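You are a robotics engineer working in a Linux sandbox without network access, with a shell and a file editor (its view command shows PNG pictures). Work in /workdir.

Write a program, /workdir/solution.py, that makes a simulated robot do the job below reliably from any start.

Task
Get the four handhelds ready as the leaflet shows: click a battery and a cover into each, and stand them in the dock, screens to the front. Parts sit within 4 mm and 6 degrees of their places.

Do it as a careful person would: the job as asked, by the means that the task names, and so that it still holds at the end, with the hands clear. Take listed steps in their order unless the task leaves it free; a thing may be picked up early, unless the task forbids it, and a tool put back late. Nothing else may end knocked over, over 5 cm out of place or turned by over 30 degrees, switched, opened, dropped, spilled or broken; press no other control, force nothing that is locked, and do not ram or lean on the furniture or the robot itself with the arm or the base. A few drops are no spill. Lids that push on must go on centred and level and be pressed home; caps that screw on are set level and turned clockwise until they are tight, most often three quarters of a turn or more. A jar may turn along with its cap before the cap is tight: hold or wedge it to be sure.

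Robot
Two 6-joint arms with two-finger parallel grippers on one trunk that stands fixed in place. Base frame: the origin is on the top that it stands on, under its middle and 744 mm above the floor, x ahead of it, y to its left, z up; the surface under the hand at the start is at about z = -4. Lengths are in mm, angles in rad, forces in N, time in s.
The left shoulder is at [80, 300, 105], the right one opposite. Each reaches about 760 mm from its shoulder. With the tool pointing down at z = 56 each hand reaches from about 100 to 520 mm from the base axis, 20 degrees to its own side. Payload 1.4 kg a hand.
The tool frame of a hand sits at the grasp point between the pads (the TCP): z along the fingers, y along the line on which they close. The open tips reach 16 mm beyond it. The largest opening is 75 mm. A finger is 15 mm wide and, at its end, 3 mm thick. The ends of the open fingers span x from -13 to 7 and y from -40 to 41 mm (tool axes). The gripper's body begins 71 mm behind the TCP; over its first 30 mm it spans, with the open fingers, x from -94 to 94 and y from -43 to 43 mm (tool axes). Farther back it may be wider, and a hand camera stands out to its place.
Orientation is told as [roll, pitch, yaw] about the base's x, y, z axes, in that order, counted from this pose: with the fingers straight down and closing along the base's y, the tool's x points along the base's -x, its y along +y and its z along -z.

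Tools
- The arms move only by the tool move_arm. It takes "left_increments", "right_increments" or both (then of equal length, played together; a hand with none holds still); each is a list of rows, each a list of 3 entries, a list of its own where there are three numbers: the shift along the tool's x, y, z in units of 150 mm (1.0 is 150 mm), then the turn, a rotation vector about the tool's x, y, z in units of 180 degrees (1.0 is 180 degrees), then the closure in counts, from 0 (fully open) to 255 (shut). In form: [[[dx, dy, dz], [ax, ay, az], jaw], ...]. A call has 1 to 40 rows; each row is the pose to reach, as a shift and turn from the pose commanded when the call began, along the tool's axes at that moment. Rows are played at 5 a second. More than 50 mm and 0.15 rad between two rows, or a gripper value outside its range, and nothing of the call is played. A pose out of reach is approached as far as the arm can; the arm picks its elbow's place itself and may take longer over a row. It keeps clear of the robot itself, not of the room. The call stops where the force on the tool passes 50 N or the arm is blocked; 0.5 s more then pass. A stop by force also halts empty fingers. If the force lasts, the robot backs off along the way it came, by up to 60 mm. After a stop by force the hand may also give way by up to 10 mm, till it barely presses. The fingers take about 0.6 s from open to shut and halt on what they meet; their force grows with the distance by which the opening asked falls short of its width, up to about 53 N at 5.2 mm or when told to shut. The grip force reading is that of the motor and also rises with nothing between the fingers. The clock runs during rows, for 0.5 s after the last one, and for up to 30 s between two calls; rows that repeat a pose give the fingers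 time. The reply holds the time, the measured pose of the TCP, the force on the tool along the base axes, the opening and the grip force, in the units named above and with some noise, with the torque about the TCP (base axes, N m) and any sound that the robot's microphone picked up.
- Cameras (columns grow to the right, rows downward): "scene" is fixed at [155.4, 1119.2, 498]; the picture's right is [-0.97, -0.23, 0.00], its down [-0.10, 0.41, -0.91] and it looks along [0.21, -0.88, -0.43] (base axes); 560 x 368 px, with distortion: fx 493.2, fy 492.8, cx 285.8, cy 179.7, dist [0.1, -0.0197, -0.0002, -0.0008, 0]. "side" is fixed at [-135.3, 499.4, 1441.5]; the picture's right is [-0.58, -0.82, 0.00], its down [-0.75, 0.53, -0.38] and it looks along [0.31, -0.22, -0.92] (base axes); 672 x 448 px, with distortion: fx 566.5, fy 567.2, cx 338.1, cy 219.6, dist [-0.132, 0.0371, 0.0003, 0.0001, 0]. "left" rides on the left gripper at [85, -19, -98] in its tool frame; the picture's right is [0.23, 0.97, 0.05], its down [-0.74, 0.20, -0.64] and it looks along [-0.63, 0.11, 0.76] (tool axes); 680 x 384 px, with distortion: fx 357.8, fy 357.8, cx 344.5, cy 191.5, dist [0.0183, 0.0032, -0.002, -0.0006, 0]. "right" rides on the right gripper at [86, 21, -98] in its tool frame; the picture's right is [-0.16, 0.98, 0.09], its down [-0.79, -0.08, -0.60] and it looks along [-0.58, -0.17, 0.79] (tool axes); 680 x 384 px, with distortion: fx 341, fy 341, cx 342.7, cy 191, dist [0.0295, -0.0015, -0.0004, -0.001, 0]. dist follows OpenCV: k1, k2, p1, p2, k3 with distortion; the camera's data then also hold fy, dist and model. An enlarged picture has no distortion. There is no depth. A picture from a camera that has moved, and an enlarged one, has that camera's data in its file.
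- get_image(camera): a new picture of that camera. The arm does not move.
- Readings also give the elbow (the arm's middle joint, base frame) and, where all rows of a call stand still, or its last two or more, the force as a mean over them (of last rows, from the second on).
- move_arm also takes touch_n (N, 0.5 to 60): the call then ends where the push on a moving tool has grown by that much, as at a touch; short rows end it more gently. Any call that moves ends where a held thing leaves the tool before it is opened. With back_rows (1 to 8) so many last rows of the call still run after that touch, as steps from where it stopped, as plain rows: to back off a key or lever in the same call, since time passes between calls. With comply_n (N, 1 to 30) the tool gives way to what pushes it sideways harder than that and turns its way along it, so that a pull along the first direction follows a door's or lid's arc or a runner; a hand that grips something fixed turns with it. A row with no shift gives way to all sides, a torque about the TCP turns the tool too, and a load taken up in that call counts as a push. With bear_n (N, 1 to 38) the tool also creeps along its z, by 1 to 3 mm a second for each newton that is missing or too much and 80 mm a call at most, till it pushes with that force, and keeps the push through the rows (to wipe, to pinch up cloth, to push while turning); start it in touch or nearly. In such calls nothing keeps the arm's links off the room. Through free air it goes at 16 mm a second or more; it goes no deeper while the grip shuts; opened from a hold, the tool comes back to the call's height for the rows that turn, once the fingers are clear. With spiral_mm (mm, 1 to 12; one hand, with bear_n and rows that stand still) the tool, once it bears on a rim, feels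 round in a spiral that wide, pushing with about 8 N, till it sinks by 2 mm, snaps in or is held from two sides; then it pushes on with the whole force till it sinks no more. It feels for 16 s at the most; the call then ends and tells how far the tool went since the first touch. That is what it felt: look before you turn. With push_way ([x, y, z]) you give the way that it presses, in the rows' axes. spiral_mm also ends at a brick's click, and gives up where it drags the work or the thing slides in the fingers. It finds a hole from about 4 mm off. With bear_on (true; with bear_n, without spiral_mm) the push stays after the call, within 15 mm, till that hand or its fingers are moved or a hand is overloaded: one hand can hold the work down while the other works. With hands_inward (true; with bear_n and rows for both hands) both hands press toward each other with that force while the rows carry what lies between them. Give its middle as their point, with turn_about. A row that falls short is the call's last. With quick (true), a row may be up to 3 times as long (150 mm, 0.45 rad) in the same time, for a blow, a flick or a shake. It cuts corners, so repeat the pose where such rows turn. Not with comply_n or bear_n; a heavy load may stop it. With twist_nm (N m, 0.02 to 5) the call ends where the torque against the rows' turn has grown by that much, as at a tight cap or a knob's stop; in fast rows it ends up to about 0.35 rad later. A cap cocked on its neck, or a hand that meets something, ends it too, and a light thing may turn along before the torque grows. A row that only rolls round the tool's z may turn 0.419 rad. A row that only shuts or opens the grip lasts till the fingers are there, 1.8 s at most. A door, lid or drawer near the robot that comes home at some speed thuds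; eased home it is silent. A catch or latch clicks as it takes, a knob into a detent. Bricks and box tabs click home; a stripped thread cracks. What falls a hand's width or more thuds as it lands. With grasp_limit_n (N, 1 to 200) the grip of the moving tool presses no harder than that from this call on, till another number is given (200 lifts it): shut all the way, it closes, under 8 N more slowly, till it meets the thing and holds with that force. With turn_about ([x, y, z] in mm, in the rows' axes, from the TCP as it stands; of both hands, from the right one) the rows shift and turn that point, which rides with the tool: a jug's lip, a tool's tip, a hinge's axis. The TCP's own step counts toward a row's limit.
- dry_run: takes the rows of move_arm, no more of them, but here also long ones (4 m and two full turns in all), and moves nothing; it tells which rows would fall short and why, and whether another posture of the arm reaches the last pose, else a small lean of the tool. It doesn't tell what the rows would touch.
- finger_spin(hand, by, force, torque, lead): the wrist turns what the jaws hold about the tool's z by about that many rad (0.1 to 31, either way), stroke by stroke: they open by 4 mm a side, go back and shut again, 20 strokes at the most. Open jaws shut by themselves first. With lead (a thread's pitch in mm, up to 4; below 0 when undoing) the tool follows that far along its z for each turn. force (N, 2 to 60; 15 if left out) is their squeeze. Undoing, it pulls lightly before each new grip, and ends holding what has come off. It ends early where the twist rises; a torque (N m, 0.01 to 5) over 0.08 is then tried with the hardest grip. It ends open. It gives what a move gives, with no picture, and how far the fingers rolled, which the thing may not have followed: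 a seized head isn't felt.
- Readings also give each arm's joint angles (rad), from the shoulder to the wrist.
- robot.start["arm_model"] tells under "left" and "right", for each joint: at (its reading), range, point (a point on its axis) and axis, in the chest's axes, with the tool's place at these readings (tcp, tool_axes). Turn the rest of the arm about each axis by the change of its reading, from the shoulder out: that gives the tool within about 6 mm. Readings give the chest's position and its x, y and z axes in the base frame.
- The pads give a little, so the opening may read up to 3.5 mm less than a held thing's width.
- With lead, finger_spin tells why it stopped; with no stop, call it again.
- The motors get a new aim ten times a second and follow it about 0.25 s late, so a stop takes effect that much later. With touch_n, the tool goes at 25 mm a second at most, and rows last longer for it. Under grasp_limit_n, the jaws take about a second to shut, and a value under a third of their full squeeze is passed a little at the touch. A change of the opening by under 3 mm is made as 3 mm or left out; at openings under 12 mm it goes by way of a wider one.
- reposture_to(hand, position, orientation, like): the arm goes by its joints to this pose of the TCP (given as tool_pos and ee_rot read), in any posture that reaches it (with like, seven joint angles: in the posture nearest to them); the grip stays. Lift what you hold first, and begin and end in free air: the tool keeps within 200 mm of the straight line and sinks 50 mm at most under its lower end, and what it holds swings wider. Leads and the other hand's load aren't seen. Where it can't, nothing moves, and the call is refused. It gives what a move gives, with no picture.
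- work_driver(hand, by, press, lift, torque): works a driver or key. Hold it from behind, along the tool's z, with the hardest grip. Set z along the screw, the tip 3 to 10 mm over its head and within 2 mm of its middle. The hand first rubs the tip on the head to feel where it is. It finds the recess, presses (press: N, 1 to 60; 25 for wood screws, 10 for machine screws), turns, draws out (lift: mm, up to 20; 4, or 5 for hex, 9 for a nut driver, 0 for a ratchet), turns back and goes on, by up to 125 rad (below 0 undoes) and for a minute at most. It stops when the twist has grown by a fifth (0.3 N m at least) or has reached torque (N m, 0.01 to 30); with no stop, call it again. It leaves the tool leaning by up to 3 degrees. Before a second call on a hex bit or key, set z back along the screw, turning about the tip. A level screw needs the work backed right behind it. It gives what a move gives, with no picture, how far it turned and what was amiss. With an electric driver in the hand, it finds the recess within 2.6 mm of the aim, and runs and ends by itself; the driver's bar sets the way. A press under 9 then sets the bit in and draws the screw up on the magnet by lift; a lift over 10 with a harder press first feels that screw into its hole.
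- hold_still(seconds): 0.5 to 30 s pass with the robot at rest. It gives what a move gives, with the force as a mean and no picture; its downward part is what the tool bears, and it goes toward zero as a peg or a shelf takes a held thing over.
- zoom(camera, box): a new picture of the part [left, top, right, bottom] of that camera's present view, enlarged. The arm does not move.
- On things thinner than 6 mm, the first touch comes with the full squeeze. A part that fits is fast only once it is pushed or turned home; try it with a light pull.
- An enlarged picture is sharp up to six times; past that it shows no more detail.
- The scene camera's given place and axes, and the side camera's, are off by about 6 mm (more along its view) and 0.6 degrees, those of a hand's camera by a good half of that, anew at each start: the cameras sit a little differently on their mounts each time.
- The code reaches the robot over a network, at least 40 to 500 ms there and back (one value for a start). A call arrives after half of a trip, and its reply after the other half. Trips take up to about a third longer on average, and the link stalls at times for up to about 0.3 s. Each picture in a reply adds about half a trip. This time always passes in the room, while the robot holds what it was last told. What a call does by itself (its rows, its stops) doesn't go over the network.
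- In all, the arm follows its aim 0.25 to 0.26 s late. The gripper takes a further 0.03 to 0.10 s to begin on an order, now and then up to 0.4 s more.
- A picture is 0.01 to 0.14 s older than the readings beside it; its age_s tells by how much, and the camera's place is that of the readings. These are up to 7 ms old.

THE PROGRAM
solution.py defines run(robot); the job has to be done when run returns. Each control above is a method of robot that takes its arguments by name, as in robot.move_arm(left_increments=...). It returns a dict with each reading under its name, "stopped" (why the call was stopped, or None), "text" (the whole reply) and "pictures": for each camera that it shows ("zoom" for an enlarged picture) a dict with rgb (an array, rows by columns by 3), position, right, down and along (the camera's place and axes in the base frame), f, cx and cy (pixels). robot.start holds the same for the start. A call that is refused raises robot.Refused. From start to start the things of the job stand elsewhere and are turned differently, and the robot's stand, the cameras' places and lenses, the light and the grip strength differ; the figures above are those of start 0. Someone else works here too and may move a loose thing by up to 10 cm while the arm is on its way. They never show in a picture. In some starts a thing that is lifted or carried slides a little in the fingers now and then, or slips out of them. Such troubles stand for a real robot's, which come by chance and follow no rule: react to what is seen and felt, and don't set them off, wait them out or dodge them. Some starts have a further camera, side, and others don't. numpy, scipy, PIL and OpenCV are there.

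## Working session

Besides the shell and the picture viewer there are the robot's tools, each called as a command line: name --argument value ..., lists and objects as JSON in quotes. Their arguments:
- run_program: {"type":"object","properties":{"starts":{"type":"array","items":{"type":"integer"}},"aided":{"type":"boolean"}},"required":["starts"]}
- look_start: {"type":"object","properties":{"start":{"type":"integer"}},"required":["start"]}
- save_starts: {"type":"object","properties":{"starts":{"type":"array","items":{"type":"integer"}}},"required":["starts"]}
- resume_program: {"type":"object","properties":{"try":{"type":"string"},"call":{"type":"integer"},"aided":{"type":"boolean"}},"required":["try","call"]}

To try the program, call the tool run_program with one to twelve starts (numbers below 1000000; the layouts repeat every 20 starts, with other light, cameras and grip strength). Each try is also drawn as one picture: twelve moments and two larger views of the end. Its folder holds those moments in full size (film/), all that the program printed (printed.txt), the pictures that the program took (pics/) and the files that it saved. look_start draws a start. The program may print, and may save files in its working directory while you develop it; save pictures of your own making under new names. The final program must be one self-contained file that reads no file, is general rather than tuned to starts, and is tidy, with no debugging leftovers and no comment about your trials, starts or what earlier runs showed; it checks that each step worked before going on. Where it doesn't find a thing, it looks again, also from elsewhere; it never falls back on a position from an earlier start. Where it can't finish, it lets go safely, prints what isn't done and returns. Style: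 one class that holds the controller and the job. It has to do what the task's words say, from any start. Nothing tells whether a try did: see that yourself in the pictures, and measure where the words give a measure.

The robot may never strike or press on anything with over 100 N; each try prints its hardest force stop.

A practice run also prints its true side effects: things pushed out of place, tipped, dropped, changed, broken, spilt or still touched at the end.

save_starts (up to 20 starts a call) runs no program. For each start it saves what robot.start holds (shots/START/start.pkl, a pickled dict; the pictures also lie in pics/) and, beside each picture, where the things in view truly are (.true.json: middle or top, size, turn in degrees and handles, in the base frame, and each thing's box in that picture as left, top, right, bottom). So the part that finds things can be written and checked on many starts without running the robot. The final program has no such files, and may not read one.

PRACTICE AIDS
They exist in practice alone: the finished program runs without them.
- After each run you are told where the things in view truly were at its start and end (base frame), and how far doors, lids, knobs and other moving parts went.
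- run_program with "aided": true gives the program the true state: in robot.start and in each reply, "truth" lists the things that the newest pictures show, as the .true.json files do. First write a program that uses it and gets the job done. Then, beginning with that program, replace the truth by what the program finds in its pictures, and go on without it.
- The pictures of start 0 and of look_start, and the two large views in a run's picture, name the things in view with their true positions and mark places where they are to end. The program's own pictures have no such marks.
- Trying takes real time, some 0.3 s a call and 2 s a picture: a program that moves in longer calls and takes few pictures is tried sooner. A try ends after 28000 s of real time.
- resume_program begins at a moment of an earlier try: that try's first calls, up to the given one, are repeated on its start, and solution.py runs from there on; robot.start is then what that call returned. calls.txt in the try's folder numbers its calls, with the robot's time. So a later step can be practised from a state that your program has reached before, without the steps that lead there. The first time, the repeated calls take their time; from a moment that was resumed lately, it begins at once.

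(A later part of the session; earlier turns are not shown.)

```bash
cd /workdir && ls -la . src dev && wc -l src/*.py && cat mk.sh && cat src/a_geom.py src/b_arm.py
```

```text
.:
total 116
drwxr-xr-x 10 agent agent  4096 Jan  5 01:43 .
drwxr-xr-x 22 root  root   4096 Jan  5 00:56 ..
drwxr-xr-x  2 agent agent  4096 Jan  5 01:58 __pycache__
drwxr-xr-x  2 agent agent  4096 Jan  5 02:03 dev
-rwxr-xr-x  1 agent agent   107 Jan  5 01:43 mk.sh
drwxr-xr-x  3 agent agent  4096 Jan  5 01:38 old
drwxr-xr-x  2 agent agent  4096 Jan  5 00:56 pics
drwxr-xr-x 14 agent agent  4096 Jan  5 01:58 runs
drwxr-xr-x 42 agent agent  4096 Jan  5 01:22 shots
-rw-r--r--  1 agent agent 73297 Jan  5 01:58 solution.py
drwxr-xr-x  2 agent agent  4096 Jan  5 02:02 src
drwxr-xr-x  3 agent agent  4096 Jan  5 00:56 start0

dev:
total 7052
drwxr-xr-x  2 agent agent    4096 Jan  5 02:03 .
drwxr-xr-x 10 agent agent    4096 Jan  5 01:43 ..
-rw-r--r--  1 agent agent  833791 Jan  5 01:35 ba1.pkl
-rw-r--r--  1 agent agent    2017 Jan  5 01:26 ba1.py
-rw-r--r--  1 agent agent    2592 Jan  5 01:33 ba2.py
-rw-r--r--  1 agent agent    2603 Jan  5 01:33 ba2z.py
-rw-r--r--  1 agent agent 1371068 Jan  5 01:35 ba3.pkl
-rw-r--r--  1 agent agent    2169 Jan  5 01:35 ba3.py
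-rw-r--r--  1 agent agent     637 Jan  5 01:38 common.py
-rw-r--r--  1 agent agent    3701 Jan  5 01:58 dbg.py
-rw-r--r--  1 agent agent    1469 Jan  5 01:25 det1.py
-rw-r--r--  1 agent agent    1964 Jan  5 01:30 dk.py
-rw-r--r--  1 agent agent    1121 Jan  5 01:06 e1.py
-rw-r--r--  1 agent agent    1832 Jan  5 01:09 e2.py
-rw-r--r--  1 agent agent     845 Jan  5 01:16 e3.py
-rw-r--r--  1 agent agent    2577 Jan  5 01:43 e4.py
-rw-r--r--  1 agent agent      50 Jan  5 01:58 e5.py
-rw-r--r--  1 agent agent    1409 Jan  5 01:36 err1.py
-rw-r--r--  1 agent agent    1209 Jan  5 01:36 err2.py
-rw-r--r--  1 agent agent    1765 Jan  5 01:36 err3.py
-rw-r--r--  1 agent agent    2763 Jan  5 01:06 exp_base.py
-rw-r--r--  1 agent agent     476 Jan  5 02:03 fe.py
-rw-r--r--  1 agent agent    3714 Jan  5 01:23 fing.py
-rw-r--r--  1 agent agent     726 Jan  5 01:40 hm.py
-rw-r--r--  1 agent agent    1167 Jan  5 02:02 ho.py
-rw-r--r--  1 agent agent     841 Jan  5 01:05 kin0.py
-rw-r--r--  1 agent agent     915 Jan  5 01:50 lay.py
-rw-r--r--  1 agent agent    1775 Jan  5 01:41 lib.py
-rw-r--r--  1 agent agent 1764103 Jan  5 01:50 m1.png
-rw-r--r--  1 agent agent 3100221 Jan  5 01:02 m2.png
-rw-r--r--  1 agent agent     764 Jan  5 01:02 mont.py
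-rw-r--r--  1 agent agent    7004 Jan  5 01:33 pm.py
-rw-r--r--  1 agent agent     989 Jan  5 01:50 pole.py
-rw-r--r--  1 agent agent     826 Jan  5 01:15 rect.py
-rw-r--r--  1 agent agent    1277 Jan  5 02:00 rp.py
-rw-r--r--  1 agent agent    4112 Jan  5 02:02 sim.py
-rw-r--r--  1 agent agent    1099 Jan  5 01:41 t1.py
-rw-r--r--  1 agent agent     919 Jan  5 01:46 vw.py

src:
total 88
drwxr-xr-x  2 agent agent  4096 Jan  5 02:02 .
drwxr-xr-x 10 agent agent  4096 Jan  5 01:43 ..
-rw-r--r--  1 agent agent  2840 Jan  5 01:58 a_geom.py
-rw-r--r--  1 agent agent  3628 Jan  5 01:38 b_arm.py
-rw-r--r--  1 agent agent  5771 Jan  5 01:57 c_shape.py
-rw-r--r--  1 agent agent  9389 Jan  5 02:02 d_models.py
-rw-r--r--  1 agent agent  7428 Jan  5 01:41 e_view.py
-rw-r--r--  1 agent agent  7159 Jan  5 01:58 j1_belief.py
-rw-r--r--  1 agent agent  7774 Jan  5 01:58 j2_look.py
-rw-r--r--  1 agent agent  8020 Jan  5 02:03 j3_move.py
-rw-r--r--  1 agent agent 18264 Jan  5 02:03 j4_handle.py
  101 src/a_geom.py
   73 src/b_arm.py
  123 src/c_shape.py
  169 src/d_models.py
  141 src/e_view.py
  147 src/j1_belief.py
  140 src/j2_look.py
  143 src/j3_move.py
  360 src/j4_handle.py
 1397 total
#!/bin/bash
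cd /workdir; cat src/[a-y]*.py dev/dbg.py "$@" > solution.py; python -m py_compile solution.py
"""Click a battery and a cover into each of four handhelds and stand them in their dock.

The hand cameras fit edge models of the things to their pictures. One Kalman filter takes all
these fits, and so learns where the things are and how far each arm truly is from its readings.
"""
import itertools
import math
from types import SimpleNamespace

import cv2
import numpy as np
from scipy import linalg, ndimage
from scipy.optimize import linear_sum_assignment
from scipy.spatial import ConvexHull
from scipy.spatial.distance import cdist
from scipy.spatial.transform import Rotation

EYE = np.eye(3)
DOWN = np.diag([-1.0, 1.0, -1.0, 1.0])  # the tool pointing down, closing along y


# ---------------------------------------------------------------- poses (4 x 4, mm)

def shift(x=0.0, y=0.0, z=0.0):
    pose = np.eye(4)
    pose[:3, 3] = x, y, z
    return pose


def turn(x=0.0, y=0.0, z=0.0):
    """The turn by a rotation vector in degrees."""
    return nudge((0.0, 0.0, 0.0, math.radians(x), math.radians(y), math.radians(z)))


def nudge(v):
    """The pose of a shift (mm) and a rotation vector (rad)."""
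    pose = np.eye(4)
    pose[:3, :3] = cv2.Rodrigues(np.array(v[3:6], float))[0]
    pose[:3, 3] = v[:3]
    return pose


def lying(x, y, z, yaw):
    return shift(x, y, z) @ turn(z=yaw)


def inverse(pose):
    out = np.eye(4)
    out[:3, :3] = pose[:3, :3].T
    out[:3, 3] = -pose[:3, :3].T @ pose[:3, 3]
    return out


def scaled(pose, factor):
    out = pose.copy()
    out[:3, 3] *= factor
    return out


def apply(pose, points):
    return np.asarray(points, float) @ pose[:3, :3].T + pose[:3, 3]


def rotvec(m):
    v = 0.5 * np.array([m[2, 1] - m[1, 2], m[0, 2] - m[2, 0], m[1, 0] - m[0, 1]])
    sine, cosine = math.sqrt(v @ v), 0.5 * (m[0, 0] + m[1, 1] + m[2, 2] - 1)
    if cosine < -0.9:
        return Rotation.from_matrix(m[:3, :3]).as_rotvec()
    return v if sine < 1e-9 else v * (math.atan2(sine, cosine) / sine)


def between(a, b):
    """The nudge that leads from pose a to pose b, in the axes of a."""
    step = inverse(a) @ b
    return np.concatenate([step[:3, 3], rotvec(step)])


def gap(a, b):
    """Distance (mm) and angle (degrees) between two poses."""
    v = between(a, b)
    return np.linalg.norm(v[:3]), math.degrees(np.linalg.norm(v[3:]))


def heading(pose):
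    return math.degrees(math.atan2(pose[1, 0], pose[0, 0]))


def lean(pose):
    return math.degrees(math.acos(np.clip(pose[2, 2], -1, 1)))


def adjoint(pose):
    """The matrix that takes a nudge of a pose to the same motion about the outer frame."""
    out = np.kron(np.eye(2), pose[:3, :3])
    out[:3, 3:] = np.cross(pose[:3, 3], pose[:3, :3].T).T
    return out


def spread(mm, degrees):
    """Standard deviations for a nudge."""
    return np.concatenate([np.ones(3) * mm, np.ones(3) * np.radians(degrees)])


# ---------------------------------------------------------------- kinematics

JOINTS = [0, 1, 3, 4, 5, 6]  # the third reading belongs to no joint
SQUARE = np.array([0, 0, np.pi / 2, np.pi / 2, np.pi / 2, 0])  # upper arm up, tool down


def make_arm(model, chest):
    """An arm of a yaw joint, three parallel joints, a side tilt and a roll, told from its foot."""
    points, axes = np.array(model["point"], float)[JOINTS] + chest, np.array(model["axis"], float)[JOINTS]
    foot = points[0] * (1, 1, 0)
    arm = SimpleNamespace(foot=shift(*foot), points=points - foot, axes=axes / np.linalg.norm(axes, axis=1)[:, None],
                          at=np.array(model["at"], float)[JOINTS], limits=np.array(model["range"], float)[JOINTS],
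                          tool=shift(*(np.array(model["tcp"]) + chest - foot)))
    arm.tool[:3, :3] = Rotation.from_matrix(np.array(model["tool_axes"]).T).as_matrix()
    arm.tool, arm.points, arm.axes = chain(arm, SQUARE)
    arm.at, p = SQUARE, arm.points
    arm.sense = np.sign([arm.axes[0, 2], arm.axes[4, 0], arm.axes[5, 2]])
    arm.wrist = apply(inverse(arm.tool), [p[5, 0], p[5, 1], p[4, 2]])
    arm.shoulder = p[1, [0, 2]]
    arm.upper = p[2, 2] - p[1, 2]
    arm.fore = math.hypot(p[3, 0] - p[2, 0], p[3, 2] - p[2, 2])
    arm.crook = math.atan2(p[3, 2] - p[2, 2], p[3, 0] - p[2, 0])
    arm.neck = p[3, 2] - p[4, 2]
    return arm


def chain(arm, q):
    """The tool's pose, and a point and the direction of each joint's axis."""
    rot, pos = np.eye(3), np.zeros(3)
    points, axes = np.empty((6, 3)), np.empty((6, 3))
    for i in range(6):
        points[i], axes[i] = rot @ arm.points[i] + pos, rot @ arm.axes[i]
        rot = rot @ cv2.Rodrigues(arm.axes[i] * (q[i] - arm.at[i]))[0]
        pos = points[i] - rot @ arm.points[i]
    pose = shift(*pos)
    pose[:3, :3] = rot
    return pose @ arm.tool, points, axes


def posture_of(arm, pose):
    """A pose as the wrist's bearing, radius and height, and the tool's pitch, tilt and roll."""
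    x, y, height = apply(pose, arm.wrist)
    bearing = math.atan2(y, x)
    c, s = math.cos(bearing), math.sin(bearing)
    m = np.array([[c, s, 0], [-s, c, 0], [0, 0, 1]]) @ pose[:3, :3] @ DOWN[:3, :3]
    return np.array([bearing, math.hypot(x, y), height, math.atan2(m[0, 2], m[2, 2]),
                     -math.asin(max(-1.0, min(1.0, m[1, 2]))), math.atan2(m[1, 0], m[1, 1])])


def pose_of(arm, posture):
    bearing, _, _, pitch, tilt, roll = np.degrees(posture)
    return (turn(z=bearing) @ shift(posture[1], 0, posture[2]) @ turn(y=pitch) @ turn(x=tilt) @ turn(z=roll)
            @ DOWN @ shift(*-arm.wrist))


def joints_of(arm, pose):
    """The joint angles of a pose, limits aside; a pose that is too far away stretches the arm."""
    bearing, radius, height, pitch, tilt, roll = posture_of(arm, pose)
    out = radius + arm.neck * math.sin(pitch) - arm.shoulder[0]
    up = height + arm.neck * math.cos(pitch) - arm.shoulder[1]
    cosine = (out ** 2 + up ** 2 - arm.upper ** 2 - arm.fore ** 2) / (2 * arm.upper * arm.fore)
    bend = math.acos(max(-1.0, min(1.0, cosine)))
    first = math.atan2(out, up) - math.atan2(arm.fore * math.sin(bend), arm.upper + arm.fore * math.cos(bend))
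    second = bend + arm.crook
    return np.array([bearing * arm.sense[0], first, second, pitch + np.pi - first - second,
                     np.pi / 2 + tilt * arm.sense[1], roll * arm.sense[2]])


def slack(arm, q):
    """Degrees that the joint nearest to its end has left; below 0 out of reach."""
    return math.degrees(min((q - arm.limits[:, 0]).min(), (arm.limits[:, 1] - q).min(), q[2] - arm.crook - 0.25))
```

```bash
cd /workdir && cat src/c_shape.py src/d_models.py
```

```text
# ---------------------------------------------------------------- shapes

LIGHT = np.array([0.33, 0.34, 0.33])  # colour contrasts: what grows towards the inside of an edge
ORANGE = np.array([1.0, -0.4, -0.6])
BLUE = np.array([-0.4, -0.6, 1.0])
GOLD = np.array([0.5, 0.5, 0.0])
GREEN = np.array([-0.5, 1.0, -0.2])


def rectangle(x0, x1, y0, y1):
    return [(x0, y0), (x1, y0), (x1, y1), (x0, y1)]


def disc(x, y, radius, corners=10):
    return [(x + radius * math.cos(a), y + radius * math.sin(a))
            for a in np.linspace(0, 2 * np.pi, corners, endpoint=False)]


def arrow(tail, neck, tip, shaft, barb):
    return [(-shaft, tail), (shaft, tail), (shaft, neck), (barb, neck), (0, tip), (-barb, neck), (-shaft, neck)]


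def edge(a, b, face, flank, tint, rounding=0.0, weight=1.0, crease=0.0):
    """An edge between two faces. It counts by `weight` as an outline or as a printed line (no
    flank), and by `crease` where both faces show."""
    return np.r_[a, b, face, flank, tint, rounding, weight, crease]


def printed(frame, polygon, tint, weight=1.0, sides=None):
    """The edges of a polygon that is printed, anticlockwise, on the xy plane of a frame."""
    corners = apply(frame, [(x, y, 0) for x, y in polygon])
    return [edge(corners[i], corners[(i + 1) % len(corners)], frame[:3, 2], np.zeros(3), tint, weight=weight)
            for i in sides or range(len(corners))]


def box(frame, half, tint, rounding, top=1.0, upright=1.0, bottom=1.0, crease=0.0):
    """The edges of a box, with a weight for those at its top, sides and bottom."""
    half, rot, edges = np.array(half, float), frame[:3, :3], []
    for along, first, second in ((0, 2, 1), (1, 2, 0), (2, 0, 1)):
        for s, t in itertools.product((1, -1), repeat=2):
            weight = upright if along == 2 else top if s > 0 else bottom
            middle, reach = (s * EYE[first] + t * EYE[second]) * half, EYE[along] * (half - rounding)
            if weight:
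                edges.append(edge(apply(frame, middle - reach), apply(frame, middle + reach), s * rot[:, first],
                                  t * rot[:, second], tint, rounding, weight, crease * (along != 2 and s > 0)))
    return edges


def make_shape(step, edges, blocks=()):
    """Points along the edges of a thing, and the blocks (frame, half size) by which it hides things."""
    rows = []
    for line in edges:
        a, way = line[:3], line[3:6] - line[:3]
        length = np.linalg.norm(way)
        count = max(1, int(length / step))
        rows += [np.r_[a + way * (i + 0.8) / (count + 0.6), way / length, line[6:]] for i in range(count)]
    point, along, face, flank, tint, rest = np.split(np.array(rows), 6, axis=1)
    return SimpleNamespace(step=step, point=point, along=along, face=face, flank=flank, tint=tint,
                           rounding=rest[:, 0], weight=rest[:, 1], crease=rest[:, 2],
                           blocks=[(frame, np.array(half, float)) for frame, half in blocks])


def facing(shape, eye):
    """The edge points that an eye sees: index, place, way to the inside and weight."""
    ray = eye - shape.point
    ray /= np.linalg.norm(ray, axis=1)[:, None]
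    on_face, on_flank = (shape.face * ray).sum(1), (shape.flank * ray).sum(1)
    flat = ~shape.flank.any(1)
    outline = ~flat & (on_face * on_flank < 0)
    weight = np.where(outline | flat & (on_face > 0.2), shape.weight,
                      shape.crease * ((on_face > 0.1) & (on_flank > 0)))
    both = shape.face + shape.flank
    out = np.where(outline[:, None], np.cross(shape.along, ray), both)
    out *= (np.sign((out * both).sum(1)) / (np.linalg.norm(out, axis=1) + 1e-9))[:, None]
    inward = np.where(flat[:, None], np.cross(shape.face, shape.along),
                      np.where(outline[:, None], -out, -shape.flank))
    point = shape.point + shape.rounding[:, None] * (out - both)
    index = np.flatnonzero(weight > 0)
    index = index[~hidden(eye, point[index], shape.blocks, -0.7)]
    return index, point[index], inward[index], weight[index]


def hidden(eye, points, blocks, margin):
    """Which points lie behind one of the blocks, grown by a margin."""
    out = np.zeros(len(points), bool)
    for frame, half in blocks:
        back = inverse(frame)
        start = apply(back, eye)
        ray = apply(back, points) - start + 1e-9
        a, b = (-half - margin - start) / ray, (half + margin - start) / ray
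        enter, leave = np.minimum(a, b).max(1), np.maximum(a, b).min(1)
        out |= (enter < leave) & (enter < 1) & (leave > 0)
    return out


def make_pattern(tint, cell, yaws, layers):
    """How a face looks in one colour contrast, at several turns: polygons with their values."""
    radius = np.linalg.norm(layers[0][0], axis=1).max()
    size, turns = 2 * int(radius / cell) + 3, []
    for yaw in yaws:
        canvas = np.zeros((4 * size, 4 * size, 2), np.float32)
        for polygon, value in layers:
            corners = np.array(polygon) @ turn(z=yaw)[:2, :2].T * 4 / cell + 2 * size - 0.5
            cv2.fillPoly(canvas, [np.rint(corners).astype(np.int32)], (value, 1))
        turns.append((yaw, *cv2.split(cv2.resize(canvas, (size, size), interpolation=cv2.INTER_AREA))))
    return SimpleNamespace(tint=tint, cell=cell, radius=radius, turns=turns)


def distances(points, frame, half):
    """How far points are from a box; below 0 inside it."""
    beyond = np.abs(apply(inverse(frame), points)) - half
    return np.linalg.norm(np.maximum(beyond, 0), axis=-1) + np.minimum(beyond.max(-1), 0)


def inside(point, boxes):
    return any(distances(point, frame, half) < 0 for frame, half in boxes)


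def apart(a, b):
    """The least distance between two sets of balls."""
    return (cdist(a[:, :3], b[:, :3]) - a[:, 3:] - b[:, 3]).min()


# ---------------------------------------------------------------- the things, at their largest size
# x runs across a thing, y the way its arrow points, z out of its back; the dock's y is its rear.

ORIGIN = np.eye(4)
BATTERY_SEAT = shift(z=11.0)
COVER_SEAT = shift(z=16.5)
MOUTHS = [shift(85 * k, 1.3, 58.6) @ turn(x=-10) for k in (-1.5, -0.5, 0.5, 1.5)]
STANDING = shift(z=40) @ turn(z=180) @ turn(x=90)  # a handheld in a pocket, from the pocket's mouth


def make_kind(name, step, edges, solids, blocks=None, score=0.75):
    """A kind of thing: its shape, the boxes that it fills, and the score that a sight of it needs."""
    solids = [(frame, np.array(half, float)) for frame, half in solids]
    return SimpleNamespace(name=name, shape=make_shape(step, edges, blocks or solids), solids=solids,
                           half=solids[0][1], score=score)


def battery_edges(frame, bottom):
    top = frame @ shift(z=7.1)
    edges = box(frame, (18.5, 27.5, 7), BLUE, 1.0, bottom=bottom)
    edges += printed(top, rectangle(-16.6, 16.6, -25.5, 15.25), GOLD)
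    edges += printed(top, rectangle(-16.6, 16.6, 15.25, 25.3), -BLUE, 0.3, (1, 2, 3))
    edges += printed(top, arrow(-10.25, -0.1, 12.25, 3.9, 11.6), -GOLD)
    edges += printed(top, rectangle(-13, 7, -20.9, -18.8), -LIGHT, 0.5, (0, 2))
    edges += printed(top, rectangle(-13, 13, -16.25, -14.15), -LIGHT, 0.5, (0, 2))
    for x in (-8.6, 0, 8.6):
        edges += printed(top, rectangle(x - 3.4, x + 3.4, 16.75, 24.6), GOLD)
    return edges


def cover_edges(frame, tint):
    return box(frame, (24, 34, 5.45), tint, 1.15, bottom=0.6)


def handheld_edges():
    edges = box(shift(z=6.45), (27, 75, 4.55), ORANGE, 1.1, bottom=0, upright=0.5, crease=0.2)
    edges += printed(shift(z=11.3), disc(0, 58.2, 5), -ORANGE)
    for yaw, a, b in ((0, 26, 75), (90, 74, 27), (180, 26, 75), (270, 74, 27)):
        edges += printed(turn(z=yaw) @ shift(y=-b) @ turn(x=90), rectangle(-a, a, 1.9, 11), ORANGE, 0.5, (0,))
    return edges


def rim_edges(frame, a, b, tint, rounding, weight, crease):
    """The rim of a hollow with the half sizes a and b."""
    sides = [(frame @ turn(z=yaw), *half) for yaw, half in zip((0, 90, 180, 270), [(a, b), (b, a)] * 2)]
    return [edge(apply(side, (-c, -d, 0)), apply(side, (c, -d, 0)), side[:3, 2], side[:3, 1], tint, rounding,
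                 weight, crease) for side, c, d in sides]


def bay_edges():
    edges = rim_edges(shift(z=11), 18.8, 28.1, ORANGE, 1.1, 1.0, 0.2)
    edges += printed(shift(z=4.3), arrow(-10.9, -0.3, 13.15, 4.5, 12.9), LIGHT)
    for x in (-9.3, 0, 9.3):
        edges += printed(shift(z=4.3), rectangle(x - 3.7, x + 3.7, 17.7, 26.05), GOLD)
    return edges


def make_dock():
    edges, blocks = box(shift(z=11), (180, 50, 11), -LIGHT, 2.5, bottom=0.5), [(shift(z=11), (179, 49, 10.5))]
    for mouth in MOUTHS:
        edges += box(mouth @ shift(z=-17), (35, 18, 17), -LIGHT, 2.3, bottom=0)
        edges += rim_edges(mouth, 28.2, 12.2, LIGHT, 1.5, 0.7, 0.4)
        edges += printed(shift(z=22.9), disc(mouth[0, 3], -38.4, 2.35, 6), GREEN, 3)
        for side in (1, -1):
            blocks += [(mouth @ shift(0, 15 * side, -22), (35, 2.5, 21.5)),
                       (mouth @ shift(32 * side, 0, -22), (2.5, 18, 21.5))]
    solids = [(shift(z=11), (180, 50, 11))] + [(mouth @ shift(z=-20), (35, 18, 20)) for mouth in MOUTHS]
    return make_kind("dock", 4.0, edges, solids, blocks, 0.62)


BODY = (ORIGIN, (27, 75, 11))
BATTERY = make_kind("battery", 2.5, battery_edges(ORIGIN, 0.3), [(ORIGIN, (18.5, 27.5, 7))])
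COVER = make_kind("cover", 2.5, cover_edges(ORIGIN, -LIGHT), [(ORIGIN, (24, 34, 5.5))], score=0.85)
EMPTY = make_kind("empty handheld", 3.0, handheld_edges() + bay_edges(), [BODY],
                  [(shift(z=-4), (27, 75, 7))] + [(shift(k * 23.15, 0, 7), (3.85, 75, 4)) for k in (1, -1)]
                  + [(shift(0, k * 51.65, 7), (27, 23.35, 4)) for k in (1, -1)])
LOADED = make_kind("handheld with battery", 3.0, handheld_edges() + battery_edges(BATTERY_SEAT, 0),
                   [BODY, (BATTERY_SEAT, BATTERY.half)])
CLOSED = make_kind("handheld with cover", 3.0, handheld_edges() + cover_edges(COVER_SEAT, -ORANGE),
                   [BODY, (COVER_SEAT, COVER.half)])
DOCK = make_dock()
HANDHELDS = (EMPTY, LOADED, CLOSED)

# What to search a picture for: a pattern, its height over the floor, and what it may turn out to be.
SEARCHES = [
    (make_pattern(-LIGHT, 6, range(-135, -44, 3),
                  [(rectangle(-200, 200, -70, 80), 0), (rectangle(-180, 180, -58, 55), 1)]),
     14, 1, [(DOCK, shift(x, y, -18)) for x in range(-60, 61, 15) for y in (-10, 10)]),
    (make_pattern(ORANGE, 3, range(0, 180, 6),
                  [(rectangle(-35, 35, -85, 85), 0), (rectangle(-27, 27, -75, 75), 1),
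                   (rectangle(-20, 20, -29, 29), 0)]),
     22, 5, [(kind, lying(0, 0, -11, yaw)) for kind in HANDHELDS for yaw in (0, 180)]),
    (make_pattern(GOLD, 2, range(0, 360, 12),
                  [(rectangle(-23, 23, -32, 32), 0), (rectangle(-17, 17, -26, 15), 1),
                   (arrow(-10.5, 0, 12.5, 4, 12), 0.1), (rectangle(-12.5, 12.5, 17, 25), 0.6),
                   (rectangle(-13, 11, -21, -14.5), 0.5)]),
     14, 6, [(BATTERY, shift(z=-7))]),
    (make_pattern(-LIGHT, 3, range(0, 180, 10), [(rectangle(-35, 35, -45, 45), 0), (rectangle(-26, 26, -36, 36), 1)]),
     5.5, 8, [(COVER, ORIGIN)]),
]


# ---------------------------------------------------------------- the hand (y from a finger's pad outward)

FINGER = [(-40, 1.25, -22.5), (-8.1, -0.15, 14.7), (3.65, 0.2, 16.45), (4.5, 2.8, 16.6), (4.7, 7.6, -11.3),
          (4.85, 16.85, -33.7)]
FINGER_HULLS = (FINGER[:5] + [(5, 0, -22)],
                [FINGER[0], FINGER[4], (5, 0, -11), (5, 24, -44), (5, 28, -56), (5, 28, -75), (5, 0, -75),
                 (-90, 1, -58), (-90, 1, -75)])
FINGER_BALLS = np.array([(-6.5, 1.5, 13.4, 1.5), (3, 1.5, 15, 1.5)] + [
    (x, radius, z, radius) for z, radius, back, count in (
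        (7, 2.2, -12, 2), (0, 2.8, -18, 3), (-12, 4, -27, 3), (-25, 6.5, -36, 3), (-40, 10, -47, 3),
        (-60, 13.5, -80, 4)) for x in np.linspace(back, 5 - radius, count)])
PALM_BALLS = [(x, y, -85, 18) for x in (-80, -44, -8) for y in (-29, 0, 29)] + [
    (-44, 0, -120, 34), (-44, 0, -150, 36), (-44, 0, -185, 38), (5, 0, -125, 16), (30, 0, -122, 16), (55, 0, -118, 16)]
LINKS = np.r_[np.linspace(*np.eye(6)[[3, 2]], 6), np.linspace(*np.eye(6)[[2, 1]], 6)[1:4]]  # shares of the joints' places
LATTICE = np.array(list(itertools.product((-1, 0, 1), (-1, -0.5, 0, 0.5, 1), (-1, 1))))
FIXTURES = [(shift(z=15), (58, 58, 20)), (shift(z=30), (42, 42, 30)), (shift(z=55), (32, 32, 60)),
            (shift(-65, 0, 350), (85, 22, 250))] + [
    solid for y in (300, -300) for solid in ((shift(67, y, 70), (48, 45, 75)), (shift(60, y, 0), (52, 102, 10)))]


def on_finger(points, side, opening):
    """Points of a finger in the tool's axes."""
    points = np.array(points, float)
    points[:, 1] = side * (points[:, 1] + opening / 2)
    return points


def finger_shape(opening, eye):
    """The outline of both fingers as the hand's camera sees it."""
    edges = []
    for side in (1, -1):
        corners = on_finger(FINGER[0 if opening / 2 - side * eye[1] > 6 else 2:], side, opening)[::-side]
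        edges += [edge(a, b, (0.66, 0, -0.75), np.zeros(3), -LIGHT, weight=3 if np.linalg.norm(a - b) < 5 else 1)
                  for a, b in zip(corners, corners[1:])]
    return make_shape(1.0, edges)


# ---------------------------------------------------------------- grasps

def make_grasp(kind, frame, tilt, price, reach=(4, 0, 16.5)):
    """A grasp that brings the tool's point `reach` to the origin of a frame on a thing. The fingers
    come down the frame's z and close along its y; `tilt` leans the hand towards its camera."""
    return SimpleNamespace(frame=frame, hold=turn(y=-tilt) @ DOWN @ shift(*np.negative(reach)), price=price,
                           width=2 * np.abs(frame[:3, 1]) @ kind.half)


BATTERY.grasps, COVER.grasps = ([make_grasp(kind, lying(0, 0, z, yaw) @ shift(-5), tilt, price + (yaw % 180 == 0) * across)
                                 for yaw in (0, 90, 180, 270) for tilt, price in ((0, 0), (-10, 1), (10, 1), (20, 4))]
                                for kind, z, across in ((BATTERY, -3, 0.5), (COVER, -3, 1.5)))
BACK_GRASPS = [make_grasp(CLOSED, lying(0, y, -6, yaw) @ shift(-5), tilt, abs(tilt) / 15 + abs(y) / 15)
               for yaw in (90, 270) for y in (0, -18, -36) for tilt in (0, -12, 15, 30)]
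FRONT_GRASPS = [make_grasp(CLOSED, shift(0, y, -1) @ turn(y=180) @ turn(z=90), tilt, price + abs(y - 48) / 15, (-2, 0, 5))
                for y in (48, 36) for tilt, price in ((-35, 0), (-20, 1.5), (-45, 0.5))]
PRESSES = {kind.name: [make_grasp(kind, lying(0, 0, kind.half[2], yaw), tilt, tilt / 10)
                       for yaw in (0, 90, 180, 270) for tilt in (0, 12)] for kind in (BATTERY, COVER)}

STAGES = (SimpleNamespace(part=BATTERY, before=EMPTY, after=LOADED, seat=BATTERY_SEAT, yaws=(0,), placed=(2.5, 6, 6)),
          SimpleNamespace(part=COVER, before=LOADED, after=CLOSED, seat=COVER_SEAT, yaws=(0, 180), placed=(2.5, 6, 6)))


def least(table):
    """The index of a table's least effort."""
    if not np.isfinite(table).any():
        raise RuntimeError("neither hand reaches")
    return np.unravel_index(table.argmin(), table.shape)
```

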